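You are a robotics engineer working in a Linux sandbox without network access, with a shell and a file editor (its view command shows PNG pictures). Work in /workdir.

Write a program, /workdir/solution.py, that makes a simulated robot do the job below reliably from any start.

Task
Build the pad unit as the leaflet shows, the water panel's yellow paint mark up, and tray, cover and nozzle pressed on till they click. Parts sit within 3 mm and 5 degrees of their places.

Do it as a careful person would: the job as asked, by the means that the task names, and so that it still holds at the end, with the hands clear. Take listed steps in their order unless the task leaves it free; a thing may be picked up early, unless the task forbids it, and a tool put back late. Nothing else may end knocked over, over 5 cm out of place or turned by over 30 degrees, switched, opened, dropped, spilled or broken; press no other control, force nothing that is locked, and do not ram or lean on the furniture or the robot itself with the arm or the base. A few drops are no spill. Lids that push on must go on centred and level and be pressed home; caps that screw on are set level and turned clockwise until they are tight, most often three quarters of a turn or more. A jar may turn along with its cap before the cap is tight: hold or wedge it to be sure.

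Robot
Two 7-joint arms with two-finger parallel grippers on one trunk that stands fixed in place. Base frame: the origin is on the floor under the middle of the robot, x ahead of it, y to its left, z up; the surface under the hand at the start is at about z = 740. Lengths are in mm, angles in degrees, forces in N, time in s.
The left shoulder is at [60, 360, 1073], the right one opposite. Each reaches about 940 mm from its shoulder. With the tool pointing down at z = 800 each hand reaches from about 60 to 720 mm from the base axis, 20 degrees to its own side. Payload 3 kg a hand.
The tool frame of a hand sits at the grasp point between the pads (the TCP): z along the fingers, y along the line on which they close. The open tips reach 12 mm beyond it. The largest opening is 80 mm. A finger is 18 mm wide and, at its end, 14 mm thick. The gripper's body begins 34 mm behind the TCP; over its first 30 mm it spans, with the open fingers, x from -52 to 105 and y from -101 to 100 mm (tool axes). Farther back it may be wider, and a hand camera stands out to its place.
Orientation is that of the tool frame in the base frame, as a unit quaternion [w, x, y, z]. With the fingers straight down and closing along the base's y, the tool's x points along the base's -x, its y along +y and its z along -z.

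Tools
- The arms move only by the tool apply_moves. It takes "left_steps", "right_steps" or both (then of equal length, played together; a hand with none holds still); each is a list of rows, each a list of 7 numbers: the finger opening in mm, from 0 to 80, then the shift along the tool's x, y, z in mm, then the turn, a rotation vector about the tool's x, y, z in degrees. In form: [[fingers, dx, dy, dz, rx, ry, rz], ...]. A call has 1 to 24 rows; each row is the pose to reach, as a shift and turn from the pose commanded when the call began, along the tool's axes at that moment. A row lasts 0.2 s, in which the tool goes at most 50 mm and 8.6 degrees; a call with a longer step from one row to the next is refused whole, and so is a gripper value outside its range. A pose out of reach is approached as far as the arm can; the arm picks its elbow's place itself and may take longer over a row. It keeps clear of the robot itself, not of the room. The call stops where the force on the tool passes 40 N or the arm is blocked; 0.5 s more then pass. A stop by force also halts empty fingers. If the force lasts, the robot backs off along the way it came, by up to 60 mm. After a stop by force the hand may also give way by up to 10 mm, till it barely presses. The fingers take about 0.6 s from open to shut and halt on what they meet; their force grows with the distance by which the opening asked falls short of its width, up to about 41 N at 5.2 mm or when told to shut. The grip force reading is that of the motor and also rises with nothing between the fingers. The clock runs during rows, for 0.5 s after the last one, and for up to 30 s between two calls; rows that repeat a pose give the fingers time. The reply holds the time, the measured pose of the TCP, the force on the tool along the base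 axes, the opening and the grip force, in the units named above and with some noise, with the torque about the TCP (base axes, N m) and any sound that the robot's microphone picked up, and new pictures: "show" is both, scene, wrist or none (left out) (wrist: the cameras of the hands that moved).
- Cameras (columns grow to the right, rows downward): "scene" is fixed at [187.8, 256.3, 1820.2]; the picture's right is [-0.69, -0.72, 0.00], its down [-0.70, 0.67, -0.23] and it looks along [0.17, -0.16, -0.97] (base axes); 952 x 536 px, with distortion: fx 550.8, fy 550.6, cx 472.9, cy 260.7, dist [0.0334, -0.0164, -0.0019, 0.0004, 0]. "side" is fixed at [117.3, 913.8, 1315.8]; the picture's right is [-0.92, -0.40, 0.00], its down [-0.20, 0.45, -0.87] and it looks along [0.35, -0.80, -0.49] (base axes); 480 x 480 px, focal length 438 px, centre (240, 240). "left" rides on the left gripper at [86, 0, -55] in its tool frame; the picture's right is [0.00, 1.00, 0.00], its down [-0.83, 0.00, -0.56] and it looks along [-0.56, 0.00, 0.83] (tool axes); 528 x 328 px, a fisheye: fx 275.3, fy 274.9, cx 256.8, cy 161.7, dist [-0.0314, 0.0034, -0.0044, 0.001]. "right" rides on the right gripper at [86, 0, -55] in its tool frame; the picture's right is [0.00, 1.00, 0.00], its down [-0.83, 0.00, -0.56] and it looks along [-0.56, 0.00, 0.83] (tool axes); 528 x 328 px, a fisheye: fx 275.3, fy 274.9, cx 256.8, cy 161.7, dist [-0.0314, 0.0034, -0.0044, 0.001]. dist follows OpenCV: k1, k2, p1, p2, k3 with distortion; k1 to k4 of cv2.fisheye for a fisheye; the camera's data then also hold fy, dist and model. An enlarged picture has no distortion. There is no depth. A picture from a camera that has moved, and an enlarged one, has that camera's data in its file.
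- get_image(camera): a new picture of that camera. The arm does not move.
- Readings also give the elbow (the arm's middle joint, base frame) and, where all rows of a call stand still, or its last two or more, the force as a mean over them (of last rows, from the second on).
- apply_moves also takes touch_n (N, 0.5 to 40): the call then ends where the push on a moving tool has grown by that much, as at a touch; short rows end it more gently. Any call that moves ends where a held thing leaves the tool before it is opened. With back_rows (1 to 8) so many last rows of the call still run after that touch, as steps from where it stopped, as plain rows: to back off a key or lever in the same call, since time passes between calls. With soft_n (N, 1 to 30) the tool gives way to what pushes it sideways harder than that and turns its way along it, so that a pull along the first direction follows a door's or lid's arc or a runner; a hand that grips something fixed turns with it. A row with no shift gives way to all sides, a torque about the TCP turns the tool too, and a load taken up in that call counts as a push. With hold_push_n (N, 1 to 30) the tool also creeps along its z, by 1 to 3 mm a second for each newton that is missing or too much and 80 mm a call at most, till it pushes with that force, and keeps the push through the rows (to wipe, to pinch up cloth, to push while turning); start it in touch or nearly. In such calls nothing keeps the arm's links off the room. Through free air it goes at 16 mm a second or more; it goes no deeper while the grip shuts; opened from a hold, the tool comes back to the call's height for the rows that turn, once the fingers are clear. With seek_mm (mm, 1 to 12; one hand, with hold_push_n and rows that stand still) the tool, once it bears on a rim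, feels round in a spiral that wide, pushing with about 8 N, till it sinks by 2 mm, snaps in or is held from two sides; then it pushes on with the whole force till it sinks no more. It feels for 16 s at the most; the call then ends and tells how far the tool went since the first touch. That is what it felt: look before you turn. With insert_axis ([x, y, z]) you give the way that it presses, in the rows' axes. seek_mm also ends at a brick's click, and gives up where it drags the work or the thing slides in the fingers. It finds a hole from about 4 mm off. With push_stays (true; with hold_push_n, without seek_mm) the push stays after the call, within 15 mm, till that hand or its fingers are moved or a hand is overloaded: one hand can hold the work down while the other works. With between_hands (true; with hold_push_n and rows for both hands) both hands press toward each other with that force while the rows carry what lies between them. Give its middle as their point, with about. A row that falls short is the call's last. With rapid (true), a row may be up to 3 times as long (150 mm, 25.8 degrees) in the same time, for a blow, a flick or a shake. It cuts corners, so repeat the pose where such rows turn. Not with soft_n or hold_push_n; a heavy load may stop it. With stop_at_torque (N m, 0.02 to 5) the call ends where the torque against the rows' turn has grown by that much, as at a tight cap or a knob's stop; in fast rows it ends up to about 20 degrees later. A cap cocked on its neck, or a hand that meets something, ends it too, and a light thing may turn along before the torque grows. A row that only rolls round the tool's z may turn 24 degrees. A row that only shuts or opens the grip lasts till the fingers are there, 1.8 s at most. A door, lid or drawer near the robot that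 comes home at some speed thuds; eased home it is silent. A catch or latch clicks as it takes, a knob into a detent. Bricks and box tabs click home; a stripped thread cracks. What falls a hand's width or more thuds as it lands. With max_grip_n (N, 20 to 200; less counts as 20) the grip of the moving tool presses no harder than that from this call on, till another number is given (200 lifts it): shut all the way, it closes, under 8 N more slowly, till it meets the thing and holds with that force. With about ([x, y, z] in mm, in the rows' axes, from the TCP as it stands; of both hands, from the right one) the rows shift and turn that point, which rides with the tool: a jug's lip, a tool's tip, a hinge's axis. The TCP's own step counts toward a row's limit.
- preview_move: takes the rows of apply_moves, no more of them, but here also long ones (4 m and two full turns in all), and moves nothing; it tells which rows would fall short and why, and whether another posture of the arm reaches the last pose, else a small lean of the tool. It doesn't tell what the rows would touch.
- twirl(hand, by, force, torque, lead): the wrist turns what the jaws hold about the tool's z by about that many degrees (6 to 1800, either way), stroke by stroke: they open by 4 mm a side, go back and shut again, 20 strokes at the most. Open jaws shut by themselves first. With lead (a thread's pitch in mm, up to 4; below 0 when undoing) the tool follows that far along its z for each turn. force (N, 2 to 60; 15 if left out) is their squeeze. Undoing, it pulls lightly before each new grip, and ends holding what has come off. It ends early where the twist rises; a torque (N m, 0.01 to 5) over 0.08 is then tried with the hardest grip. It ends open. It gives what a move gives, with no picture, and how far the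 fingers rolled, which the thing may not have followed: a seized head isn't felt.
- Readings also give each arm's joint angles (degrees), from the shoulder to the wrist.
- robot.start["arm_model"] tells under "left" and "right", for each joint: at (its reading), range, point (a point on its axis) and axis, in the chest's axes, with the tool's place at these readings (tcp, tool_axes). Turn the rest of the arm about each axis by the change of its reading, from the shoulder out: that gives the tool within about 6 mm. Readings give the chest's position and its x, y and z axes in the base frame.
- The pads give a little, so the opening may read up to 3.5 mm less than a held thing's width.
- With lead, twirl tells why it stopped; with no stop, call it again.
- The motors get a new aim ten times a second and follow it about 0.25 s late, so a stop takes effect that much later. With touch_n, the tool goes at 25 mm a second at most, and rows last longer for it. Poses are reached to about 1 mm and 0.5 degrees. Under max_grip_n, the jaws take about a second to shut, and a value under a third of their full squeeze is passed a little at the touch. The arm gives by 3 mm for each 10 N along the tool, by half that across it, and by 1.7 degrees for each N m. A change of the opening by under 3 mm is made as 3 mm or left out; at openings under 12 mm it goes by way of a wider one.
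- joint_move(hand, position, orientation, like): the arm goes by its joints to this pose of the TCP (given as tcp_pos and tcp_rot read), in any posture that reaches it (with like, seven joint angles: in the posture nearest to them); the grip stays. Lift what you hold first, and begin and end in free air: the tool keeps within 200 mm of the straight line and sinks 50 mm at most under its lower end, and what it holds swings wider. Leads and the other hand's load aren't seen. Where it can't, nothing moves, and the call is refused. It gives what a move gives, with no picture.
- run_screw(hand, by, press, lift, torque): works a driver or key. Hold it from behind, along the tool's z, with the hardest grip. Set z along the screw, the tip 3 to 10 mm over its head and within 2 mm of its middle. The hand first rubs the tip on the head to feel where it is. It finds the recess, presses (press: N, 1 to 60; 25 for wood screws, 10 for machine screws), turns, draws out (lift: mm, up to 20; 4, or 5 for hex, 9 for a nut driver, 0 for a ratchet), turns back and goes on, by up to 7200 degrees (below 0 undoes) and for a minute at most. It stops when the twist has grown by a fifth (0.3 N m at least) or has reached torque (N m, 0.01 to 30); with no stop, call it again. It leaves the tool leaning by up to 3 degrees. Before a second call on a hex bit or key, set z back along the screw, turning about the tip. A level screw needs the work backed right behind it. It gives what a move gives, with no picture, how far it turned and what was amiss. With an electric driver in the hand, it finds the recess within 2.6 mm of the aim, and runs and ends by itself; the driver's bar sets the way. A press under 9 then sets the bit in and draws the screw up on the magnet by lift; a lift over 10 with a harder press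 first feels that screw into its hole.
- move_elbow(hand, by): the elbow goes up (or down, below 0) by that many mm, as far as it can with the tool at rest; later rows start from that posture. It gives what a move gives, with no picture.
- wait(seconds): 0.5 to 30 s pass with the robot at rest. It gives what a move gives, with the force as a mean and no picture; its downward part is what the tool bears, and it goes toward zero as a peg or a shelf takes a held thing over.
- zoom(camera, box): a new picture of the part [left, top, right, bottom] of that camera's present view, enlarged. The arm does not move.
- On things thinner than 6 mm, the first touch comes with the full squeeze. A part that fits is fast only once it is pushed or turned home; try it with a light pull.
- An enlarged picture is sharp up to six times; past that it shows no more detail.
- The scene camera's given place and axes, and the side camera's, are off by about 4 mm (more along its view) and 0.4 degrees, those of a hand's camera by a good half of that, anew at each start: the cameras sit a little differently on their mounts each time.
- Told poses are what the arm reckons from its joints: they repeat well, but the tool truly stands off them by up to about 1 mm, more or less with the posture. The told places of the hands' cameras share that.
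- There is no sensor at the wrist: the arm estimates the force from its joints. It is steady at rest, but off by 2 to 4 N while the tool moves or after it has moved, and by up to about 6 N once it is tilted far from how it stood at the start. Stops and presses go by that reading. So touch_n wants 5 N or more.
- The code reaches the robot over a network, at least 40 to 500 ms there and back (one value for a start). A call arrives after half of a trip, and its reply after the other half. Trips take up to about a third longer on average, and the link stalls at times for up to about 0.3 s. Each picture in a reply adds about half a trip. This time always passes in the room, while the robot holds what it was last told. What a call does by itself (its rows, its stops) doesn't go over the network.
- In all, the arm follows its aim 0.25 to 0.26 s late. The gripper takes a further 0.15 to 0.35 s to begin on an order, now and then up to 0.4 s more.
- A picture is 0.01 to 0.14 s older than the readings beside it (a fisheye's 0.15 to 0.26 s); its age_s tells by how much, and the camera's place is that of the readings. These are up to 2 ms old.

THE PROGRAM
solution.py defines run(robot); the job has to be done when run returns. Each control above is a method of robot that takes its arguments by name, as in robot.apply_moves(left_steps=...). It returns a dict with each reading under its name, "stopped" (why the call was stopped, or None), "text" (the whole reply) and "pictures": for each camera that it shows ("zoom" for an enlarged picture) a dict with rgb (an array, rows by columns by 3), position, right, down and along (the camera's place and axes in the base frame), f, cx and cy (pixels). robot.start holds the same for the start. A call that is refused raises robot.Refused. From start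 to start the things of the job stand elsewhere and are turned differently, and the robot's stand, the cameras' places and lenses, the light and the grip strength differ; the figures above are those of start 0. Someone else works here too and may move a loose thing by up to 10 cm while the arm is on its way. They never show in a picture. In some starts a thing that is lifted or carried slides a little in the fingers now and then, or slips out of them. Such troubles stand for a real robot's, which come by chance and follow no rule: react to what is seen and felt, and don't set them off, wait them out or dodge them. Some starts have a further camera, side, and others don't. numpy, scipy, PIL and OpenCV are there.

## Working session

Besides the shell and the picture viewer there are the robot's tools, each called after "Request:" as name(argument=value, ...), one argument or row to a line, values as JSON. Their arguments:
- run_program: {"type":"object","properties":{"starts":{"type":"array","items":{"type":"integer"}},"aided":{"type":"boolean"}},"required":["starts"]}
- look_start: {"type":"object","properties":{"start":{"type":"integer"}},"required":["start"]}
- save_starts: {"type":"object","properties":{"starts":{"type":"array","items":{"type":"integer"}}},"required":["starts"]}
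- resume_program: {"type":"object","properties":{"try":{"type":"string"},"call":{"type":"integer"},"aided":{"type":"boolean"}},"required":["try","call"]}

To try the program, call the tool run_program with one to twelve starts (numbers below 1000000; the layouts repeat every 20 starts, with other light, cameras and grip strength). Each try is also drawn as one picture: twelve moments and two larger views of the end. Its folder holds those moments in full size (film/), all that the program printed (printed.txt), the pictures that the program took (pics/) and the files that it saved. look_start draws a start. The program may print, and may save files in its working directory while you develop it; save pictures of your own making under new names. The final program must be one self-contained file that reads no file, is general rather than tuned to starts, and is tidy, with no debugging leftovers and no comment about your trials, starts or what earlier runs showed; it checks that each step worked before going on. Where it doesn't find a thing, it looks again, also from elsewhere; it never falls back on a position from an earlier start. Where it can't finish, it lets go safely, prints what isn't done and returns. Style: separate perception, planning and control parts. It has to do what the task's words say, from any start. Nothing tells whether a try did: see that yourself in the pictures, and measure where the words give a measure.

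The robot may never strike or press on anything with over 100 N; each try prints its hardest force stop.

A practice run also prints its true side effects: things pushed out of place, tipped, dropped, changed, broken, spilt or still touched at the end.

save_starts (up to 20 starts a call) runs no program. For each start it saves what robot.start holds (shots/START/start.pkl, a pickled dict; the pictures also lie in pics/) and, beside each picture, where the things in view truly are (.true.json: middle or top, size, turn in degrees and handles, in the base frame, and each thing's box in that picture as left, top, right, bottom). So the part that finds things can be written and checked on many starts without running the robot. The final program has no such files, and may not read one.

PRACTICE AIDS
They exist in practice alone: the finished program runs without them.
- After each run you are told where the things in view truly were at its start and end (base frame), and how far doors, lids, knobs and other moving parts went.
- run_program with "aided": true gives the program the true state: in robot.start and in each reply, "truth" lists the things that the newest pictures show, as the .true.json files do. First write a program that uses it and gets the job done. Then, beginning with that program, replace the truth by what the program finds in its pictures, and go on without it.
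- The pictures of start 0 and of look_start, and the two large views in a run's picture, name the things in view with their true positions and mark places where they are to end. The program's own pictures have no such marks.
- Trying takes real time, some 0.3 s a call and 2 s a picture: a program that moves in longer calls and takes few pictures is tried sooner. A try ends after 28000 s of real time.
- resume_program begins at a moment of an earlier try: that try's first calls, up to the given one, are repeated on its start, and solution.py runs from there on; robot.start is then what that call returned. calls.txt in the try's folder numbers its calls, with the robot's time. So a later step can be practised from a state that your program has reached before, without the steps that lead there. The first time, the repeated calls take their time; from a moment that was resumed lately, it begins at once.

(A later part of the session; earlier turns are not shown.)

```bash
cd /workdir && cat src/60_control.py src/70_job.py dev/devtail.py
```

```text
# ==================================================================================================
# Control
# ==================================================================================================

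MAX_ROWS = 24
JOINT_LEG = 50.0
SIDES = {"left": 1, "right": -1}
ARM_ERROR = spread(0.7, 0.06)


class Link:
    """Makes the calls to the robot, keeps its latest readings and tells the world of them."""

    def __init__(self, robot, world):
        self.robot, self.world = robot, world
        self.readings, self.postures = {}, {}
        self.at_rest = True
        self._take_in(robot.start)

    def call(self, name, **arguments):
        try:
            reply = getattr(self.robot, name)(**arguments)
        except self.robot.Refused as refusal:
            raise Refusal(f"{name} was refused: {refusal}") from refusal
        self.at_rest = name in ("wait", "zoom")
        self._take_in(reply)
        dev_call(self, name, arguments, reply)  #D
        return reply

    def _take_in(self, reply):
        self.readings.update(reply)
        for side in SIDES:
            w, x, y, z = self.readings[f"{side}_tcp_rot"]
            told = pose(self.readings[f"{side}_tcp_pos"], Rotation.from_quat([x, y, z, w]).as_matrix())
            self.world.local[f"{side} as told"] = told
            posture = np.array(self.readings[f"{side}_joint angles"])
            if side in self.postures:
                self.world.fade(f"{side} tool", np.exp(-np.abs(posture - self.postures[side]).max() / 70), ARM_ERROR)
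            else:
                self.world.place(f"{side} tool", pose(), ARM_ERROR, f"{side} as told")
            self.postures[side] = posture


class Hand:
    """Moves one arm and its gripper, and keeps track of what it holds."""

    def __init__(self, link, world, name):
        self.link, self.world, self.name = link, world, name
        self.side, self.tool = SIDES[name], f"{name} tool"
        self.arm = Arm(link.readings, name)
        self.opening = min(self.width, 80.0)
        self.load = self.grasp = self.grip_width = None
        self.clicked = False

    def _reading(self, name):
        return np.array(self.link.readings[f"{self.name}_{name}"], float)

    @property
    def pose(self):
        return self.world[self.tool]

    @property
    def held(self):
        """The load's pose in the tool's axes."""
        return self.world.local[self.load]

    @property
    def joints(self):
        return self._reading("joint angles")

    @property
    def width(self):
        return float(self._reading("width"))

    @property
    def force(self):
        return self._reading("wrist_force")

    def tool_solids(self):
        """The gripper and its load, in the tool's axes."""
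        solids = gripper_solids(self.width)
        return solids + self.load.solids.at(self.held) if self.load else solids

    def solids(self):
        """The gripper and the arm, where they are now."""
        balls = [pose(middle) for middle in self.arm.balls(self.joints[None])[0]]
        return gripper_solids(self.width).at(self.pose) + Solids(balls, np.outer(self.arm.RADII, [0.9] * 3))

    def _rows(self, steps, **options):
        """One call with these steps from the commanded pose. Tells whether a touch ended it."""
        rows = [[float(self.opening), *map(float, twist(step))] for step in steps]
        return self._note(self.link.call("apply_moves", **{f"{self.name}_steps": rows}, **options))

    def _note(self, reply):
        """Takes in the reply to a move. Tells whether a touch ended it."""
        self.clicked |= any(line.startswith("heard") and ("snap" in line or "click" in line)
                            for line in reply["text"].splitlines())
        stopped = reply["stopped"]
        if self.load and ("left the tool" in (stopped or "") or self.width < self.grip_width - 5):
            lost, self.load = self.load, None
            self.world.carry(lost, BASE)
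            raise Slip(f"the {lost.name} slipped out of the {self.name} hand")
        if stopped and "as much as was asked" not in stopped:
            raise Trouble(f"the {self.name} hand was stopped: {stopped}")
        return bool(stopped)

    def play(self, poses, **options):
        """Goes through these poses, one to a row. Tells whether a touch ended the move."""
        for first in range(0, len(poses), MAX_ROWS):
            here, chunk = inv(self.pose), poses[first:first + MAX_ROWS]
            if self._rows([here @ T for T in chunk], **options):
                return True
            distance, angle = apart(self.pose, chunk[-1])
            if not options and (distance > 15 or angle > 6):
                raise Trouble(f"the {self.name} hand fell {distance:.0f} mm and {angle:.0f} degrees short")
        return False

    def follow(self, route):
        """Goes by the joints from posture to posture, in legs short enough to stay on the way."""
        t0 = DEV['t']  #D
        for a, b in zip(route, route[1:]):
            for q in np.linspace(a, b, int(np.abs(a - b).max() / JOINT_LEG) + 2)[1:]:
                tool = self.arm.forward(q[None])[0][0]
                x, y, z, w = Rotation.from_matrix(tool[:3, :3]).as_quat().tolist()
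                self._note(self.link.call("joint_move", hand=self.name, position=tool[:3, 3].tolist(),
                                          orientation=[w, x, y, z], like=q.tolist()))
                if np.abs(np.diff(self.arm.balls(np.array([q, self.joints])), axis=0)).max() > 30:
                    raise Trouble(f"the {self.name} arm did not get where it was sent")
        log('follow', self.name, len(route), '%.1fs' % (DEV['t'] - t0), np.abs(route[0] - route[-1]).max().round(), 'want', np.round(route[-1]).astype(int), 'off', np.abs(self.joints - route[-1]).max().round(1))  #D

    def line(self, target, pace=0.4):
        """Goes straight to a pose, gathering and losing speed gently; pace 1 is the fastest."""
        here = self.pose
        distance, angle = apart(here, target)
        count = int(np.ceil(max(distance / 45, angle / 7.5) / pace)) + 3
        speed = np.minimum(np.minimum(np.arange(1, count + 1), np.arange(count, 0, -1)), 4)
        self.play([between(here, target, share) for share in np.cumsum(speed) / speed.sum()])

    def settle(self, target):
        """Goes to a pose nearby and takes out what the arm falls short by."""
        for _ in range(4):
            distance, angle = apart(self.pose, target)
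            if distance < 0.4 and angle < 0.13:
                return
            self.line(target, 0.3)
        log('unsettled', np.round(twist(inv(target) @ self.pose), 2))  #D

    def feel(self, target, force, step=4.0):
        """Goes straight towards the target until it is pushed back. Tells whether it was."""
        here = self.pose
        count = max(int(np.ceil(apart(here, target)[0] / step)), 2)
        return self.play([between(here, target, n / count) for n in range(1, count + 1)], touch_n=force)

    def set_fingers(self, opening):
        if opening == 0 or abs(opening - self.width) > 1.5:
            self.opening = opening
            self._rows([pose()] * 3)

    def grip(self, part, grasp):
        """Closes on a part, gently at first, and checks by the width that it is between the pads."""
        openings = [*np.arange(self.width - 4, max(grasp.width + 2, 12), -4.0), 0, 0, 0]
        self.opening = 0
        self._note(self.link.call("apply_moves", **{f"{self.name}_steps": [[float(w), *[0] * 6] for w in openings]}))
        log('grip', self.name, part.name, self.width, self._reading('grasp_force'), self.force)  #D
        if not (grasp.width - 4 if grasp.exact else 1) < self.width < grasp.width + 3:
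            width = self.width
            self.set_fingers(grasp.opening)
            raise Trouble(f"the fingers closed to {width:.0f} mm on the {part.name}")
        self.load, self.grasp, self.grip_width = part, grasp, self.width
        self.world.carry(part, self.tool)

    def release(self):
        if self.world.carrier[self.load] == self.tool:
            self.world.carry(self.load, BASE)
        self.load = None
        self.set_fingers(self.grasp.opening)


# ==================================================================================================
# The job
# ==================================================================================================

ATTEMPTS = 6          # at each part
HAND_OVER = 112.0     # how far above its seat the panel changes hands
AWKWARD = 11.0        # the cost of a plan from which on the part is first moved to a better place
TOUCH, PRESS = 8.0, 30.0
TOLERANCE = 2.2       # how far from its seat a part may be seen to sit


class Job:
    def __init__(self, robot):
        self.world = World()
        self.link = Link(robot, self.world)
        self.hands = [Hand(self.link, self.world, name) for name in SIDES]
        self.planner = Planner(self.world, self.hands)
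        self.eyes = Eyes(self.link, self.world, self.hands)
        self.plan = None

    # ---- Moving about ----

    def travel(self, hand, tool, near=None):
        """Takes the hand through free air to a tool pose, in a posture near the given one."""
        q, margin = self.planner.postures(hand.arm, tool[None]) if near is None else hand.arm.solve(tool[None], near)
        if margin[0] < 0:
            raise Trouble(f"the {hand.name} hand cannot reach there")
        if apart(hand.pose, tool)[0] > 3 or np.abs(hand.joints - q[0]).max() > 30:
            hand.follow(self.planner.route(hand, q[0]))

    def travel_to_any(self, hand, postures):
        """Takes the hand to the first of these postures that it can get to. Tells whether it did."""
        for q in postures[:4]:
            try:
                hand.follow(self.planner.route(hand, q))
                return True
            except Refusal as refusal:
                log('refusal', refusal)  #D
                continue
        return False

    def withdraw(self, hand):
        target = self.planner.way_out(hand)
        if target is not None:
            hand.line(target, 0.3)

    def park(self, hand):
        self.travel(hand, shift(400, 540 * hand.side, 1200) @ DOWN)
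        hand.set_fingers(80)

    def park_both(self):
        """Parks the hands, the one that is farther over on its own side first."""
        for hand in sorted(self.hands, key=lambda hand: -hand.side * hand.pose[1, 3]):
            self.park(hand)

    # ---- Finding the parts ----

    def get_ready(self):
        for hand in self.hands:
            hand.line(shift(z=max(0, 1150 - hand.pose[2, 3])) @ hand.pose)
        self.park_both()
        for hand in self.hands:
            self.eyes.calibrate(hand)
        if not self.eyes.find_base("scene"):
            raise Trouble("the base was not found")
        self.eyes.survey("scene", ORDER)
        self.eyes.register()

    def search(self, wanted):
        """Looks for all loose parts with the scene camera, and for those not known with the hands' cameras."""
        self.park_both()
        loose = [part for part in ORDER if part not in self.world.mounted]
        self.eyes.survey("scene", loose)
        for x, y in ((-60, -200), (-60, 200), (60, -300), (60, 300), (-100, 0), (120, 0)):
            missing = [part for part in loose if part not in self.world]
            if not missing:
                return
            spot = apply(self.world.board, (x, y, 0))
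            hand = self.hands[int(spot[1] < 0)]
            self.park(self.planner.other(hand))
            views = self.planner.viewpoints(hand, spot, (330, 400, 480), (65, 85), lambda view: view[2, 2] * 20)
            if self.travel_to_any(hand, views):
                self.eyes.survey(hand.name, missing)
        if wanted not in self.world:
            raise Trouble(f"the {wanted.name} was not found")

    # ---- Picking up and putting down ----

    def stays_put(self, hand, part, tolerance):
        """Looks at a part that the hand is about to grasp. Tells whether it is where it was."""
        before = self.world[part]
        if self.eyes.survey(hand.name, [part]):
            self.world.forget(part)
            raise Trouble(f"the {part.name} is no longer where it was")
        if len(self.planner.equal_turns(part)) > 8:
            self.world.local[part] = inv(self.world[BASE]) @ pose(self.world[part][:3, 3], before[:3, :3])
        corners = part.solids.corners
        moved = np.linalg.norm(apply(self.world[part], corners) - apply(before, corners), axis=1).max()
        log('moved by %.1f' % moved)  #D
        return moved < tolerance

    def approach(self, hand, tool, opening):
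        hand.set_fingers(opening)
        hand.line(tool @ shift(z=-45))
        hand.settle(tool @ shift(z=-45))
        if hand.feel(tool, TOUCH):
            raise Trouble("the fingers met something on the way to a part")
        hand.settle(tool)

    def pick(self, part, plan):
        """Picks a part up from the board. Gives up, and tells so, if it has been moved meanwhile."""
        hand, grasp = plan.hand, plan.grasp
        stance, opening = grasp.stance(True)
        self.park(self.planner.other(hand))
        hand.set_fingers(80)
        self.travel(hand, self.world[part] @ stance @ shift(z=-BACK_OFF), plan.pick)
        if not self.stays_put(hand, part, 8):
            return False
        self.approach(hand, self.world[part] @ stance, opening)
        if not self.stays_put(hand, part, 4):
            self.withdraw(hand)
            return False
        hand.settle(self.world[part] @ stance)
        hand.grip(part, grasp)
        self.world.place(part, inv(grasp.tool), spread(0, 0), hand.tool)
        self.world.loosen([part], spread((1, 0.5, 1), (0.7, 1, 0.7)), hand.pose)
        hand.line(shift(z=10) @ hand.pose, 0.3)
        hand.line(hand.pose @ shift(z=10 - BACK_OFF), 0.3)
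        self.eyes.inspect([hand.name], part, SLIP, hand.pose, in_unit=False)
        return True

    def let_go(self, hand):
        hand.release()
        hand.line(hand.pose @ shift(z=-BACK_OFF), 0.3)

    def put_down(self, hand, place, near=None):
        part = hand.load
        self.travel(hand, shift(z=60) @ place @ inv(hand.held), near)
        self.eyes.inspect([hand.name], part, SLIP, hand.pose, in_unit=False)
        hand.line(shift(z=12) @ place @ inv(hand.held))
        hand.feel(shift(z=-20) @ hand.pose, 6, 2)
        self.let_go(hand)
        self.world.suppose(part, place, flat(2, 2))

    def take(self, part):
        """Picks a part up in a grasp that serves to mount it, after moving it to a better place if need be."""
        moves = 0
        for _ in range(6):
            stop = HAND_OVER if part.second_grasps else 0
            seats = [shift(z=stop) @ self.world.seat(part) @ turn(Z, angle) for angle in part.turns]
            lift = part.depth - stop + HOVER
            plan, aside = self.planner.transfer(part, part.grasps, seats, lift), None
            dev_plan('plan', part, plan)  #D
            if part.spare_grasps and (not plan or (plan.cost > AWKWARD and not moves)):
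                places = self.planner.free_places(part, seats, lift)
                aside = places and self.planner.transfer(part, part.spare_grasps, places, 60)
                dev_plan('aside', part, aside)  #D
            if aside and (not plan or aside.cost < plan.cost - 1):
                if self.pick(part, aside):
                    self.put_down(aside.hand, aside.target, aside.place)
                    self.stays_put(aside.hand, part, 0)
                    moves += 1
            elif not plan:
                raise Trouble(f"there is no room to grasp the {part.name}")
            elif self.pick(part, plan):
                self.plan = replace(plan, target=shift(z=-stop) @ plan.target)
                return
        raise Trouble(f"the {part.name} could not be picked up")

    # ---- Mounting ----

    def holding(self, hand, height):
        """The tool's pose that holds the load at this height over its seat."""
        seat = nearest_turn(hand.load, self.world.seat(hand.load), self.plan.target)
        return shift(z=height) @ seat @ inv(hand.held)

    def post_watch(self, hand):
        """Takes the other hand to where its camera best shows how the load stands to the unit."""
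        part, helper = hand.load, self.planner.other(hand)
        down = shift(z=-min(self.world.feet_offsets(part)[:, 2].mean(), 200))
        swept = hand.solids().at(down) + hand.solids().at(shift(*-BACK_OFF * hand.pose[:3, 2]) @ down)
        mouth = apply(self.world.seat(part), (0, 0, part.depth + part.foot[2]))
        doubt = self.eyes.judge_of_views(hand, helper)
        views = self.planner.viewpoints(helper, mouth, np.array([150, 210, 290]) + 0.7 * part.foot[1], (8, 28, 50),
                                        lambda view: 12 * doubt(view), swept)
        self.travel_to_any(helper, views)

    def watch(self, hand):
        """Looks with both hands' cameras at how the load stands to the unit."""
        if not self.eyes.inspect(SIDES, hand.load, SLIP, hand.pose):
            raise Trouble(f"the {hand.load.name} cannot be seen in the {hand.name} hand")
        dev_state(self, hand.load)  #D

    def line_up(self, hand, height):
        """Lowers the load to this height over its seat, and sees to it that it is in line there."""
        for _ in range(3):
            if hand.feel(self.holding(hand, height), TOUCH):
                raise Trouble(f"the {hand.load.name} met something on its way down")
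            hand.settle(self.holding(hand, height))
            self.watch(hand)
            distance, angle = apart(hand.pose, self.holding(hand, height))
            if distance < 1.5 and angle < 1:
                hand.settle(self.holding(hand, height))
                return
        raise Trouble(f"the {hand.load.name} could not be lined up")

    def hand_over(self, hand):
        """Lets the other hand take the load, which stands in the unit, by its upper edge."""
        part, helper = hand.load, self.planner.other(hand)
        plan = self.planner.reach(part, part.second_grasps, [helper], True, HAND_OVER)
        dev_plan('second', part, plan)  #D
        if not plan:
            raise Trouble(f"the {part.name} cannot be handed over")
        self.travel(helper, self.world[part] @ plan.grasp.tool @ shift(z=-BACK_OFF), plan.pick)
        self.watch(hand)
        self.approach(helper, self.world[part] @ plan.grasp.tool, plan.grasp.opening)
        helper.grip(part, plan.grasp)
        self.let_go(hand)
        self.world.loosen([part], spread(1, 0.5), helper.pose)
        self.watch(helper)
        return helper

    def insert(self, hand):
        part = hand.load
        self.travel(hand, self.holding(hand, part.depth + HOVER), self.plan.place)
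        self.eyes.inspect([hand.name], part, SLIP, hand.pose)
        self.post_watch(hand)
        self.watch(hand)
        self.line_up(hand, part.depth + 5)
        if part.depth > 30:
            self.line_up(hand, part.depth - 15)
        if part.second_grasps:
            self.line_up(hand, HAND_OVER)
            hand = self.hand_over(hand)
            self.line_up(hand, 25)
        hand.clicked = False
        touched = hand.feel(self.holding(hand, -6), TOUCH, 2)
        log('down', touched, np.round(self.world.feet_offsets(part).mean(0), 1), hand.clicked, hand.force)  #D
        if part.clicks:
            self.watch(hand)
            hand.feel(shift(z=-25) @ hand.pose, PRESS, 1.1)
            log('press', np.round(self.world.feet_offsets(part).mean(0), 1), hand.clicked, hand.force)  #D
        self.watch(hand)
        self.let_go(hand)
        self.eyes.inspect(SIDES, part, spread(1, 0.7), self.world[part])
        dev_state(self, part, 'FINAL', hand.clicked)  #D
        self.world.mounted.append(part)

    def mount(self, part):
        if not any(hand.load for hand in self.hands):
            self.search(part)
            self.take(part)
        self.insert(next(hand for hand in self.hands if hand.load))

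    def recover(self):
        for hand in self.hands:
            if hand.load and np.abs(self.world.feet_offsets(hand.load)[:, :2]).max() < 40:
                hand.line(shift(z=max(0, hand.load.depth + HOVER - self.world.feet_offsets(hand.load)[:, 2].min())) @ hand.pose, 0.2)
            else:
                self.withdraw(hand)

    def persist(self, step, *arguments):
        """Does a step, and after any trouble gets the hands clear and does it again."""
        for attempt in range(ATTEMPTS):
            try:
                if attempt:
                    self.recover()
                return step(*arguments)
            except Trouble as trouble:
                print(f"Trouble: {trouble}.")
                log('TROUBLE', trouble)  #D
        raise Trouble("too many attempts")

    def run(self):
        self.persist(self.get_ready)
        for part in ORDER:
            self.persist(self.mount, part)
        self.park_both()


def run(robot):
    Job(robot).run()

import pickle, time, traceback
np.set_printoptions(suppress=True, linewidth=200, precision=2)
DEV={'calls':[],'fits':[],'n':0,'t':0,'truth':{}}
LOG=open('log.txt','w')
def log(*a): print('%3d %5.0f'%(DEV['n'],DEV['t']),*a,flush=True,file=LOG)
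NAMES={'drain strainer':STRAINER,'short pad frame':FRAME,'small water panel':PANEL,'black water tray':TRAY,'splash cover':COVER,'feed nozzle':NOZZLE,'drain base':BASE}
def dev_call(link,name,args,reply):
    DEV['n']+=1; DEV['t']=link.readings.get('time',0)
    if name=='zoom':
        reply['pictures']['zoom']['n']=DEV['n']
        for t in reply.get('truth',[]):
            if t['name'] in NAMES: DEV['truth'][NAMES[t['name']]]=(DEV['n'],t)
    if name not in('zoom','wait'):
        DEV['calls'].append((DEV['n'],name,args,{k:v for k,v in reply.items() if k not in('pictures','text','truth')}))
        extra=[l for l in reply['text'].split('\n') if not l.startswith(('time','left_','right_','chest','left joints','right joints')) and 'as much as was asked' not in l]
        if extra: log('TEXT',[l[:300] for l in extra])
_pi=Picture.__init__
def _init(self,data,*a): _pi(self,data,*a); self.n=data.get('n')
Picture.__init__=_init
def dev_name(k): return getattr(k,'name',k)
def dev_world(W): return dict(local={dev_name(k):v for k,v in W.local.items()},carrier={dev_name(k):dev_name(v) for k,v in W.carrier.items()},slot={dev_name(k):v for k,v in W.slot.items() if k in W or dev_name(k)!='pads'},covariance=W.covariance.astype(np.float32),mounted=[p.name for p in W.mounted])
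CENTRE={BASE:52,STRAINER:12,FRAME:134.5,PANEL:0,TRAY:-25,COVER:-13.5,NOZZLE:7}
def dev_truth(W,part):
    if part not in DEV['truth'] or DEV['n']-DEV['truth'][part][0]>8: return ''
    t=DEV['truth'][part][1]; return ' T-B%s y%s t%s'%(np.round(np.array(t['centre'])-apply(W[part],[0,0,CENTRE[part]]),1),t['yaw'],t['tilt'])
def dev_fit(eyes,tag,pictures,parts,trial,support):
    W=DEV.pop('prior') if tag=='identify' else eyes.world
    DEV['fits'].append(dict(tag=tag,pics=[(p.n,p.camera,p.screens.poses.astype(np.float32),p.screens.half) for p in pictures],parts=[p.name for p in parts],prior=dev_world(W),post=dev_world(trial),support={p.name:v for p,v in support.items()},widths={h.name:h.width for h in eyes.hands}))
    log('#%d'%(len(DEV['fits'])-1),tag,''.join(p.camera[0] for p in pictures),'; '.join('%s %.2f%s d%.1f/%.1f%s'%(p.name,support[p],DEV.get('share',{}).get(p.name,'') if support[p] else '',*apart(W[p],trial[p]),dev_truth(trial,p)) for p in parts))
def dev_plan(tag,part,plan): log(tag,part.name,plan and (plan.hand.name,'%.1f'%plan.cost,np.round(twist(plan.grasp.tool)),plan.grasp.opening,np.round(plan.pick),None if plan.target is None else np.round(plan.target[:3,3])))
def dev_state(job,part,*more):
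    W=job.world; log('  >',*more,part.name,'off',np.round(twist(inv(W.nearest_seat(part))@W[part]),1),'doubt',W.doubt(part,SUPPORT[part],apply(W[part],part.feet)),
        *[('slid',np.round(twist(h.held@h.grasp.tool),1)) for h in job.hands if h.load is part])
_run=run
def run(robot):
    t=time.process_time()
    try: _run(robot)
    except Exception as e: traceback.print_exc(file=LOG); print('EXC',repr(e))
    log('cpu',time.process_time()-t)
    pickle.dump(dict(calls=DEV['calls'],fits=DEV['fits'],start={k:v for k,v in robot.start.items() if k!='pictures'}),open('dev.pkl','wb'))
```

```bash
cd /workdir && cat lg.sh dev/rp.py dev/sf.py; ls runs shots
```

```text
#!/bin/bash
# lg.sh run from to [width] : log lines with call numbers in range
sed 's/np.float64//g; s/array//g; s/  */ /g; s/\[ /[/g; s/^ //' runs/$1/log.txt | grep -v 'follow\|unsettled' | awk -v a=${2:-0} -v b=${3:-99999} '$1>=a && $1<=b' | cut -c1-${4:-190}
# replay tools
exec(open('/workdir/dev/pl.py').read())
def key(k): return PARTS.get(k,k)
def load_world(d):
    W=World(); W.local={key(k):v for k,v in d['local'].items() if k!='pads'}; W.carrier={key(k):key(v) for k,v in d['carrier'].items()}; W.slot={key(k):v for k,v in d['slot'].items()}
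    W.covariance=d['covariance'].astype(float); W.mounted=[PARTS[p] for p in d['mounted']]; return W
_D={}
def run_data(run):
    if run not in _D: _D[run]=pickle.load(open(f'runs/{run}/dev.pkl','rb'))
    return _D[run]
_P={}
def _pics(run):
    if run not in _P:
        calls=[int(l.split()[0]) for l in open(f'runs/{run}/calls.txt') if l.split()[-1]=='zoom']
        files=sorted(glob.glob(f'runs/{run}/pics/*_zoom.png'),key=lambda f:int(os.path.basename(f).split('_')[0]))
        if len(calls)!=len(files): print('calls',len(calls),'files',len(files))
        _P[run]={n:f[:-4] for n,f in zip(calls,files)}
    return _P[run]
def load_pic(run,n,cam,poses,half):
    f=_pics(run)[n]; c=json.load(open(f+'.json')); c['rgb']=cv2.imread(f+'.png')[...,::-1].copy()
    p=Picture(c,cam,Solids(poses.astype(float),half)); p.n=n; p.told=cam_pose(c); return p
def load_fit(run,i):
    F=run_data(run)['fits'][i]
    return load_world(F['prior']),load_world(F['post']),[load_pic(run,*p) for p in F['pics']],[PARTS[p] for p in F['parts']]
# sf.py run fit[:pic,pic] ... [-c cols] [-k scale] [-r refit] [-g gamma]
exec(open('/workdir/dev/rp.py').read())
import argparse; A=argparse.ArgumentParser(); A.add_argument('run'); A.add_argument('fits',nargs='+'); A.add_argument('-c',type=int,default=2); A.add_argument('-k',type=float,default=1.); A.add_argument('-r',action='store_true'); A.add_argument('-p',action='store_true'); A.add_argument('-n',action='store_true'); A.add_argument('-g',type=float,default=.7); a=A.parse_args()
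ims=[]
for spec in a.fits:
    i,_,sel=spec.partition(':'); W,T,pics,parts=load_fit(a.run,int(i))
    if a.r:
        T,sup=fit(W,pics,parts); print(i,{p.name:(round(float(v),2),twist(inv(W[p])@T[p])) for p,v in sup.items()})
    for j,p in enumerate(pics):
        if not sel or str(j) in sel.split(','):
            im=overlay(p,W if a.p else T,[] if a.n else parts,a.k*528/max(p.size)*(1.4 if p.camera=='scene' else 1),a.g); ims.append(label(im,f'#{i}:{j} {p.camera} n{p.n} f{p.f:.0f}'))
sheet(ims,a.c)
runs:
002_start7
003_start7
004_start7
005_start7
006_start7
007_start7
008_start7
009_start7
010_start7
011_start7
012_start7
013_start7
014_start7
015_start7
016_start7
017_start0
017_start8
018_start0
018_start1
018_start14
018_start2
018_start4
018_start8
019_start7
020_start20
020_start21
020_start22
020_start23
020_start24
020_start25
020_start26
020_start27
020_start28
020_start29
021_start20
021_start24
021_start27

shots:
0
1
10
11
12
13
14
15
16
17
18
19
2
3
4
5
6
7
8
9
```

```bash
cd /workdir && ls runs/021_start27 runs/021_start27/film; ./lg.sh 021_start27 0 700 170 | head -150
```

```text
runs/021_start27:
calls.txt
dev.pkl
film
film.png
log.txt
pics
printed.txt
solution.py

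runs/021_start27/film:
00_0s.png
01_32s.png
02_67s.png
03_102s.png
04_145s.png
05_204s.png
06_283s.png
07_395s.png
08_546s.png
09_639s.png
10_747s.png
11_847s.png
7 10 #0 track l pads 0.75(0.72, 0.77, 4) d0.0/0.0
8 10 #1 track r pads 0.74(0.72, 0.76, 4) d0.0/0.0
10 10 #2 identify s base 0.86(0.87, 0.86, 33) d2.0/0.0
12 10 #3 identify s frame 0.76(0.8, 0.73, 35) d3.2/0.1 T-B[0.2 2.7 -0.8] y-90.0 t90
13 10 #4 identify s panel 0.85(0.85, 0.85, 11) d18.0/0.2 T-B[-0.4 0. -0.4] y-31.0 t90
13 10 distinction 0.489
13 10 #5 identify s panel 0.85(0.85, 0.85, 11) d18.0/0.2 T-B[-0.4 0. -0.4] y-31.0 t90
13 10 distinction 0.019
13 10 ends panel 0.470 0.470
14 10 #6 identify s cover 0.89(0.9, 0.89, 20) d4.8/0.1 T-B[0.3 4.4 -0.7] y0.0 t0
15 10 #7 identify s tray 0.74(0.77, 0.71, 28) d1.5/0.2 T-B[-0.3 2.4 -0.2] y-90.0 t0
15 10 distinction 0.030
15 10 #8 identify s tray 0.82(0.82, 0.82, 28) d1.5/0.2 T-B[-0.3 2.3 -0.1] y-90.0 t0
15 10 distinction 0.233
15 10 ends tray 0.203 0.203
16 10 #9 identify s strainer 0.83(0.83, 0.83, 6) d1.5/3.2 T-B[-0.4 1.4 0. ] y-105.0 t0
17 10 #10 identify s nozzle 0.82(0.85, 0.79, 14) d5.8/0.4 T-B[-0.6 1.8 0. ] y-16.0 t90
17 10 distinction 0.543
17 10 #11 identify s nozzle 0.59(0.61, 0.56, 15) d4.4/9.3 T-B[-0.9 -0.3 0. ] y-16.0 t90
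17 10 distinction 0.183
19 10 #12 track lr base 0.70(0.72, 0.68, 29) d5.5/0.3; strainer 0.73(0.73, 0.73, 3) d5.2/0.4 T-B[-1. -3.7 0.8] y-105.0 t0; frame 0.64(0.7, 0.57, 29) d5.2/0.2 T-B[1.2 -2.3
20 10 #13 track s frame 0.76(0.79, 0.74, 35) d0.3/0.1 T-B[1.1 -2.3 -2.1] y-90.0 t90
21 10 #14 track s panel 0.84(0.84, 0.84, 11) d0.2/0.2 T-B[-1.4 -5.3 0.9] y-31.0 t90
21 10 ends panel 0.465 0.935
22 10 #15 track s cover 0.90(0.9, 0.91, 20) d0.1/0.1 T-B[0.8 -1.9 -2.6] y0.0 t0
23 10 #16 track s tray 0.81(0.81, 0.81, 29) d0.1/0.1 T-B[-0.3 -2.6 -0.7] y-90.0 t0
23 10 ends tray 0.185 0.388
24 10 #17 track s strainer 0.82(0.82, 0.82, 6) d0.1/0.5 T-B[-1. -3.6 0.8] y-105.0 t0
25 10 #18 track s nozzle 0.82(0.85, 0.8, 14) d0.0/0.0 T-B[-1.3 -3.6 0.8] y-16.0 t90
25 10 plan strainer ('left', '6.5', ([0., 0., 24., 76., 163., 0.]), 54, ([57., 51., 0., 72., -0., 57., 4.]), ([590., -62., 758.]))
30 32 #19 track l strainer 0.04(0.07, 0.02, 7) d1.7/0.0 T-B[-43.6 45.5 0.8] y-105.0 t0
32 32 #20 identify l strainer 0.23(0.28, 0.17, 8) d5.1/1.2 T-B[-127.8 79.1 0.1] y-105.0 t0
32 32 TROUBLE the strainer is no longer where it was
37 41 #21 track s frame 0.77(0.8, 0.74, 35) d0.2/0.1 T-B[1.1 -2.3 -2. ] y-90.0 t90
38 41 #22 track s panel 0.85(0.85, 0.85, 11) d0.3/0.1 T-B[-1.4 -5.2 1.1] y-32.0 t90
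38 41 ends panel 0.469 1.404
39 41 #23 track s cover 0.90(0.9, 0.9, 20) d0.1/0.1 T-B[0.9 -1.9 -2.7] y0.0 t0
40 41 #24 track s tray 0.81(0.81, 0.81, 29) d0.1/0.1 T-B[-0.3 -2.7 -0.9] y-90.0 t0
40 41 ends tray 0.176 0.564
41 41 #25 track s nozzle 0.82(0.85, 0.8, 14) d0.0/0.0 T-B[-1.3 -3.5 0.9] y-16.0 t90
43 41 #26 identify s strainer 0.82(0.82, 0.82, 5) d1.9/2.3 T-B[-1.2 -3.4 0. ] y-105.0 t0
43 41 plan strainer ('left', '6.2', ([0., 0., 24., -121., -121., -13.]), 54, ([60., 48., 0., 77., -7., 65., -29.]), ([590., -62., 758.]))
48 53 #27 track l strainer 0.80(0.8, 0.81, 7) d3.7/0.4 T-B[-0.5 0.2 -0.3] y-105.0 t0
48 53 moved by 3.7
61 73 #28 track l strainer 0.81(0.8, 0.82, 5) d0.8/0.2 T-B[0.1 0.6 -0.5] y-105.0 t0
61 73 moved by 0.8
66 81 grip left strainer 35.8 32.2 [-0.4 1. 0.6]
70 87 #29 track l strainer 0.76(0.75, 0.78, 4) d1.1/0.2 T-B[0.5 0.4 -1.3] y-105.0 t0
74 92 #30 track l strainer 0.79(0.78, 0.8, 4) d1.4/0.1 T-B[0.7 -0.8 -0.7] y-43.0 t0; base 0.76(0.78, 0.74, 16) d1.6/0.1 T-B[0.1 -0.9 -0.4] y-90.0 t0
74 92 views right 1 [([-287, 0, 40], 6.1, 11.4)]
82 103 #31 track lr strainer 0.81(0.8, 0.82, 11) d0.9/2.0 T-B[0.9 -0.2 -0.4] y-43.0 t0; base 0.78(0.79, 0.77, 15) d0.6/0.0 T-B[0.7 -0.8 -0.4] y-90.0 t0
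82 103 > strainer off [1.9 1.8 43. 2.3 0.3 -0.2] doubt [0.41 0.38 0.48] ('slid', ([1.1, -0. , -0.8, 0.5, 1.8, 0.1]))
89 113 #32 track l strainer 0.80(0.78, 0.81, 4) d0.1/1.4 T-B[0.8 -0.5 -0.4] y-43.0 t2; base 0.76(0.78, 0.74, 14) d0.2/0.2 T-B[0.5 -0.9 -0.4] y-90.0 t0
89 113 > strainer off [-0.2 1.1 14. -1.5 0.1 0.1] doubt [0.62 0.49 0.65] ('slid', ([1.7, -0. , -0.7, 0.5, 0.4, 0.1]))
96 122 #33 track l strainer 0.80(0.79, 0.81, 4) d0.6/0.5 T-B[1.1 -0.3 -0.3] y-43.0 t1; base 0.76(0.78, 0.74, 14) d0.1/0.0 T-B[0.6 -0.9 -0.4] y-90.0 t0
96 122 > strainer off [-0.3 -0.9 13.9 -0.7 -0.3 -0.2] doubt [0.62 0.5 0.67] ('slid', ([1.4, -0.1, -0.5, 0.4, -0.1, 0.1]))
101 131 down True [-0.2 -1.1 0.3] False [-0.5 1.1 0.5]
103 132 #34 track l strainer 0.73(0.73, 0.73, 4) d0.8/0.5 T-B[0.4 -0.2 -0.1] y-43.0 t0; base 0.76(0.76, 0.75, 12) d0.3/0.1 T-B[0.3 -0.9 -0.4] y-90.0 t0
103 132 > strainer off [-0.2 -1.4 -0.3 -0.7 -0. 0.1] doubt [0.7 0.55 0.73] ('slid', ([0.9, -0. , -0.2, 0.3, -0.5, 0.1]))
107 137 #35 track l strainer 0.82(0.81, 0.82, 5) d0.7/0.4 T-B[0.8 -0.5 -0.1] y-43.0 t0; base 0.81(0.86, 0.77, 19) d0.4/0.0 T-B[0.7 -0.8 -0.4] y-90.0 t0
107 137 > FINAL False strainer off [0.2 -1.1 -0.4 -0.3 -0. 0.1] doubt [0.4 0.41 0.85]
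118 155 #36 track s frame 0.77(0.8, 0.74, 35) d0.5/0.1 T-B[1.5 -0.7 -1.6] y-90.0 t90
119 155 #37 track s panel 0.85(0.85, 0.85, 11) d0.6/0.1 T-B[-0.9 -3.6 0.3] y-26.0 t90
119 155 ends panel 0.466 1.870
120 155 #38 track s cover 0.91(0.9, 0.91, 20) d0.4/0.1 T-B[1.2 -0.1 -2.3] y0.0 t0
121 155 #39 track s tray 0.81(0.81, 0.81, 29) d0.5/0.1 T-B[0.2 -1. -1.5] y-90.0 t0
121 155 ends tray 0.188 0.752
122 155 #40 track s nozzle 0.82(0.85, 0.79, 14) d0.5/0.0 T-B[-0.7 -1.6 0. ] y-16.0 t90
122 155 plan frame ('left', '5.0', ([-23., -128., 112., 127., 0., 127.]), 40.3, ([27., 10., 0., 137., 0., 33., -153.]), ([589., -64., 798.]))
127 164 #41 track l frame 0.74(0.8, 0.68, 19) d1.6/0.2 T-B[1.2 1. -1.2] y-90.0 t90
127 164 moved by 2.1
140 183 #42 track l frame 0.88(0.89, 0.88, 7) d1.8/0.1 T-B[2.8 0.7 -1.2] y-90.0 t90
140 183 moved by 2.0
145 192 grip left frame 12.0 32.7 [-1.9 0. 1.7]
149 198 #43 track l frame 0.89(0.89, 0.9, 7) d2.8/1.6 T-B[2.4 0.3 -1.8] y-90.0 t90
155 207 #44 track l frame 0.86(0.86, 0.86, 8) d3.5/1.1 T-B[0.6 0.5 5. ] y-90.0 t1; base 0.00 d0.0/0.0 T-B[0.7 -0.8 -0.4] y-90.0 t0
155 207 #45 track l frame 0.86(0.86, 0.86, 8) d3.5/1.1 T-B[0.6 0.5 5. ] y-90.0 t1
155 207 views right 1 [([195, 0, 232], 13.5, 15.3)]
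164 217 #46 track lrrr frame 0.73(0.75, 0.72, 19) d1.5/0.2 T-B[-0.7 -0. 2.9] y-90.0 t1; base 0.63(0.66, 0.59, 46) d0.8/0.1 T-B[0.3 -0.1 -0.5] y-90.0 t0
164 217 > frame off [-1.2 0.8 92.1 -0.2 1.2 -0.4] doubt [0.68 0.43 0.67] ('slid', ([-0.8, -0. , 0.8, 0.1, 0.3, -0.4]))
171 223 #47 track lrrr frame 0.78(0.8, 0.77, 30) d0.6/0.2 T-B[-0.6 -0.2 2.8] y-90.0 t0; base 0.70(0.71, 0.68, 36) d0.2/0.0 T-B[0.4 -0.1 -0.5] y-90.0 t0
171 223 > frame off [-0.2 0.1 64.2 -0.1 -0.1 0.4] doubt [0.49 0.27 0.55] ('slid', ([-0.7, 0. , 1.1, 0.3, 0.5, -0.4]))
185 239 #48 track lrrr frame 0.79(0.8, 0.78, 32) d0.2/0.1 T-B[-0.9 0.1 3. ] y-90.0 t0; base 0.75(0.75, 0.74, 30) d0.3/0.1 T-B[0.7 -0. -0.4] y-90.0 t0
185 239 > frame off [1.3 0.3 44.1 0.1 -0.1 -0.3] doubt [0.41 0.23 0.49] ('slid', ([-1.1, 0. , 1.3, 0.3, 0.4, -0.3]))
191 253 down True [-0.1 -0.4 -2.4] False [-2.7 -2.3 1.6]
196 254 #49 track lrrr frame 0.75(0.76, 0.74, 33) d1.1/1.1 T-B[-2.7 0.6 3.7] y-90.0 t0; base 0.69(0.75, 0.63, 42) d0.1/0.0 T-B[0.8 0. -0.4] y-90.0 t0
196 254 > frame off [0.1 -1.3 -2.6 -0.4 0.9 0.1] doubt [0.4 0.21 0.53] ('slid', ([0.3, 0.2, 3.3, 0.4, -0.6, -0.9]))
205 261 #50 track lllrrr frame 0.70(0.74, 0.66, 50) d0.3/0.2 T-B[-2.2 0.6 3. ] y-90.0 t0; base 0.62(0.71, 0.53, 58) d0.2/0.1 T-B[0.9 -0.1 -0.5] y-90.0 t0
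205 261 > FINAL False frame off [0.2 -1.3 -2.9 -0.4 0.7 0. ] doubt [0.25 0.16 0.32]
215 280 #51 track s panel 0.85(0.85, 0.86, 11) d1.5/0.2 T-B[-0.6 -3. 0.3] y-26.0 t90
215 280 ends panel 0.469 2.339
216 280 #52 track s cover 0.91(0.9, 0.91, 20) d1.3/0.3 T-B[1.5 0.2 -2.3] y0.0 t0
217 280 #53 track s tray 0.82(0.82, 0.82, 30) d0.4/0.3 T-B[0.3 -0.7 -2. ] y-90.0 t0
217 280 ends tray 0.204 0.956
218 280 #54 track s nozzle 0.80(0.81, 0.78, 14) d1.2/0.2 T-B[-0.4 -1.1 -0.2] y-16.0 t90
218 280 plan panel ('right', '6.8', ([0., -106., 60., -69., -69., -69.]), 69, ([-2., -24., 0., 144., -0., 59., -2.]), ([591., -66., 1048.]))
221 284 #55 track r panel 0.86(0.85, 0.87, 9) d3.0/0.2 T-B[-1.6 -0.2 0.1] y-26.0 t90
221 284 ends panel 0.238 2.577
221 284 moved by 3.6
234 304 #56 track r panel 0.85(0.84, 0.86, 7) d0.5/0.1 T-B[-1.1 -0.3 0.1] y-26.0 t90
234 304 ends panel 0.371 2.947
234 304 moved by 0.7
239 314 grip right panel 41.0 31.6 [-0.2 1.1 1.1]
243 319 #57 track r panel 0.85(0.85, 0.86, 7) d0.5/0.2 T-B[-1.1 -1.2 0.5] y26.0 t90
249 327 #58 track r panel 0.82(0.82, 0.82, 7) d1.5/0.1 T-B[-0.9 -0.3 1.6] y-90.0 t2; frame 0.00 d0.0/0.0 T-B[-2.3 0.6 3. ] y-90.0 t0; base 0.00 d0.0/0.0 T-B[0.9 -0.1 -0.5
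249 327 #59 track r panel 0.82(0.82, 0.82, 7) d1.5/0.1 T-B[-0.9 -0.3 1.6] y-90.0 t2
249 327 views left 52 [([-186, 156, 290], 21.7, 22.7), ([-33, 189, 228], 21.0, 22.7), ([33, 189, 228], 21.6, 23.3)]
255 333 #60 track llr panel 0.87(0.87, 0.88, 13) d1.6/0.5 T-B[-1.7 0.9 1.8] y-90.0 t2; frame 0.58(0.7, 0.47, 31) d2.4/0.4 T-B[-0.4 -0.6 3.3] y-90.0 t0; base 0.71(0.73, 0.
255 333 > panel off [-2.7 -5.4 306. -0.4 -0.5 -0.3] doubt [1.41 0.79 1.29] ('slid', ([-1.3, 0.2, -2.2, 0. , 0. , -0.5]))
264 343 #61 track llr panel 0.87(0.86, 0.87, 16) d0.9/0.4 T-B[-1.3 0.6 0.9] y-89.0 t2; frame 0.76(0.78, 0.75, 24) d0.9/0.1 T-B[0.2 -0.8 3.5] y-90.0 t0; base 0.46(0.49, 0.
264 343 > panel off [-4.3 0.5 277. -0.6 0.4 0.2] doubt [1.31 0.79 1.04] ('slid', ([-0.8, 0.2, -1.2, 0.1, -0.2, -0.2]))
273 352 #62 track llr panel 0.84(0.84, 0.84, 16) d0.2/0.2 T-B[-0.8 0.2 1. ] y-90.0 t1; frame 0.76(0.78, 0.73, 24) d0.3/0.1 T-B[0.1 -0.9 3.7] y-90.0 t0; base 0.56(0.58, 0.
273 352 > panel off [-5.1 -0. 277.1 -0.1 0.1 0. ] doubt [1.4 0.78 1.05] ('slid', ([-0.5, 0.1, -1.1, 0.1, -0.3, -0. ]))
282 362 #63 track llr panel 0.86(0.86, 0.86, 15) d0.3/0.2 T-B[-1.4 0.9 1.4] y-90.0 t1; frame 0.75(0.78, 0.72, 22) d0.2/0.0 T-B[0.2 -0.9 3.8] y-90.0 t0; base 0.61(0.64, 0.
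282 362 > panel off [-5.2 0.2 256.9 -0. 0.2 -0.1] doubt [1.34 0.93 1.1 ] ('slid', ([-0.4, -0. , -1.1, 0. , -0.5, -0.1]))
296 385 #64 track llr panel 0.88(0.87, 0.88, 15) d2.9/0.5 T-B[0.8 -1.9 1.8] y-90.0 t1; frame 0.72(0.74, 0.71, 22) d0.5/0.2 T-B[-0.1 -1.1 4. ] y-90.0 t0; base 0.66(0.67, 0
296 385 > panel off [-3.9 3. 111.7 0.3 0.5 0.1] doubt [1.21 1.33 1.21] ('slid', ([-1.5, -0. , 1.1, 0.3, -0.3, 0.4]))
302 390 #65 track llr panel 0.85(0.85, 0.86, 16) d0.8/0.4 T-B[0.2 -1.4 2.2] y-90.0 t1; frame 0.73(0.74, 0.71, 22) d0.4/0.1 T-B[-0.2 -1.2 4.1] y-90.0 t0; base 0.67(0.68, 0
302 390 > panel off [-2.7 -0.4 111.4 0.1 -0.1 0.2] doubt [1.26 1.25 1.18] ('slid', ([-2.4, 0.1, 0.1, 0.5, 0. , 0.5]))
306 397 second panel ('left', '4.6', ([0., 0., 113., 127., 127., 0.]), 65, ([38., 31., 0., 49., 1., 101., -51.]), None)
310 400 #66 track lr panel 0.86(0.85, 0.86, 12) d0.4/0.3 T-B[0. -1.2 1.8] y-90.0 t1; frame 0.00 d0.1/0.0 T-B[-0.2 -1.2 4.1] y-90.0 t0; base 0.00 d0.1/0.0 T-B[1.4 -1.2 -0.
310 400 #67 track lr panel 0.86(0.85, 0.86, 12) d0.4/0.3 T-B[0. -1.2 1.8] y-90.0 t1
310 400 > panel off [-1.5 0.2 111.8 -0.1 0. -0.4] doubt [2.43 1.8 1.35] ('slid', ([-1.9, 0.1, 0.3, 0.3, -0.1, 0.3]))
322 423 grip left panel 41.0 32.2 [-1.4 0.3 1.2]
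328 428 #68 track lrr panel 0.83(0.82, 0.83, 9) d0.8/0.6 T-B[0.3 -1.5 1. ] y-90.0 t1; frame 0.57(0.61, 0.53, 6) d0.9/0.6 T-B[1.7 -1.5 3.8] y-90.0 t0; base 0.40(0.44, 0.36
328 428 > panel off [2.1 -0.8 111.3 -0.5 0.2 -0.1] doubt [3.68 2.95 1.5 ] ('slid', ([0.5, -0.2, -0.1, -0.1, -0.7, -0. ]))
336 441 #69 track lr panel 0.82(0.82, 0.82, 6) d0.6/0.3 T-B[-0.5 -0.6 1.2] y-90.0 t1; frame 0.55(0.56, 0.54, 3) d0.4/0.2 T-B[0.7 -1.4 3.7] y-90.0 t0; base 0.45(0.49, 0.42
336 441 > panel off [0. 0.2 25. -0.2 0.2 -0.2] doubt [4.17 7.94 4.1 ] ('slid', ([0.5, -0.2, 0.2, -0.1, -0.9, 0.1]))
341 452 down True [-0.6 0. 1.9] False [-0.8 0.5 1. ]
344 453 #70 track lr panel 0.83(0.83, 0.83, 5) d0.8/0.2 T-B[0.2 -0.9 2. ] y-90.0 t1; frame 0.60(0.6, 0.6, 3) d0.2/0.1 T-B[0.8 -1.3 3.6] y-90.0 t0; base 0.43(0.46, 0.4, 3)
344 453 > panel off [-0.4 0.6 1.1 0.1 0.2 -0. ] doubt [4.67 9.68 5.04] ('slid', ([0.5, -0.2, 0.9, -0. , -0.8, 0. ]))
352 459 #71 track llrrr panel 0.79(0.8, 0.79, 17) d2.4/1.2 T-B[-0.4 1. 0.6] y-90.0 t0; frame 0.42(0.64, 0.2, 33) d2.4/0.6 T-B[0.6 -2. 2.4] y-90.0 t0; base 0.40(0.43, 0.37
352 459 > FINAL False panel off [-1.1 -1.9 1.3 0.5 -0.4 0.1] doubt [4.71 1.62 2.42]
360 475 #72 track s cover 0.91(0.9, 0.91, 20) d2.7/0.1 T-B[1.2 0.5 -2.4] y0.0 t0
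361 475 #73 track s tray 0.82(0.82, 0.81, 30) d2.3/0.1 T-B[0.3 -0.7 -2.1] y-90.0 t0
361 475 ends tray 0.256 1.212
362 475 #74 track s nozzle 0.81(0.83, 0.78, 13) d2.2/0.1 T-B[-0.4 -0.9 -0.3] y-16.0 t90
362 475 plan tray ('right', '4.0', ([0., 20., 1., 127., -127., 0.]), 80, ([41., 8., 0., 140., -0., 33., -49.]), ([588., -65., 1088.]))
367 483 #75 track r tray 0.72(0.79, 0.64, 22) d0.7/0.5 T-B[-0.1 -0.5 -2.6] y-90.0 t0
367 483 ends tray -0.090 1.122
367 483 moved by 1.7
379 501 #76 track r tray 0.68(0.75, 0.6, 17) d0.5/0.1 T-B[-0.1 -0.3 -2.2] y-90.0 t0
379 501 ends tray 0.060 1.182
379 501 moved by 0.8
384 509 grip right tray 70.2 32.7 [-0.3 1.1 -0.6]
388 514 #77 track r tray 0.73(0.76, 0.7, 16) d0.9/0.3 T-B[-0.3 0.1 -2.2] y-90.0 t0
393 520 #78 track r tray 0.75(0.79, 0.7, 16) d0.3/0.3 T-B[-0.3 -0.1 -1.9] y-90.0 t1; frame 0.00 d0.0/0.0 T-B[0.5 -1.7 2.3] y-90.0 t0; base 0.00 d0.0/0.0 T-B[1.2 -2.4 -0.6
393 520 #79 track r tray 0.75(0.79, 0.7, 16) d0.3/0.3 T-B[-0.3 -0.1 -1.9] y-90.0 t1
393 520 views left 44 [([-130, 225, 138], 11.6, 12.6), ([-260, 0, 138], 11.1, 13.0), ([45, 256, 138], 12.0, 13.0)]
400 526 #80 track lllr tray 0.75(0.8, 0.69, 45) d2.2/0.3 T-B[1.1 -1.6 -0.2] y-90.0 t1; frame 0.50(0.61, 0.39, 21) d1.3/0.7 T-B[-0.1 -1.6 1.6] y-90.0 t0; base 0.45(0.48, 0
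```

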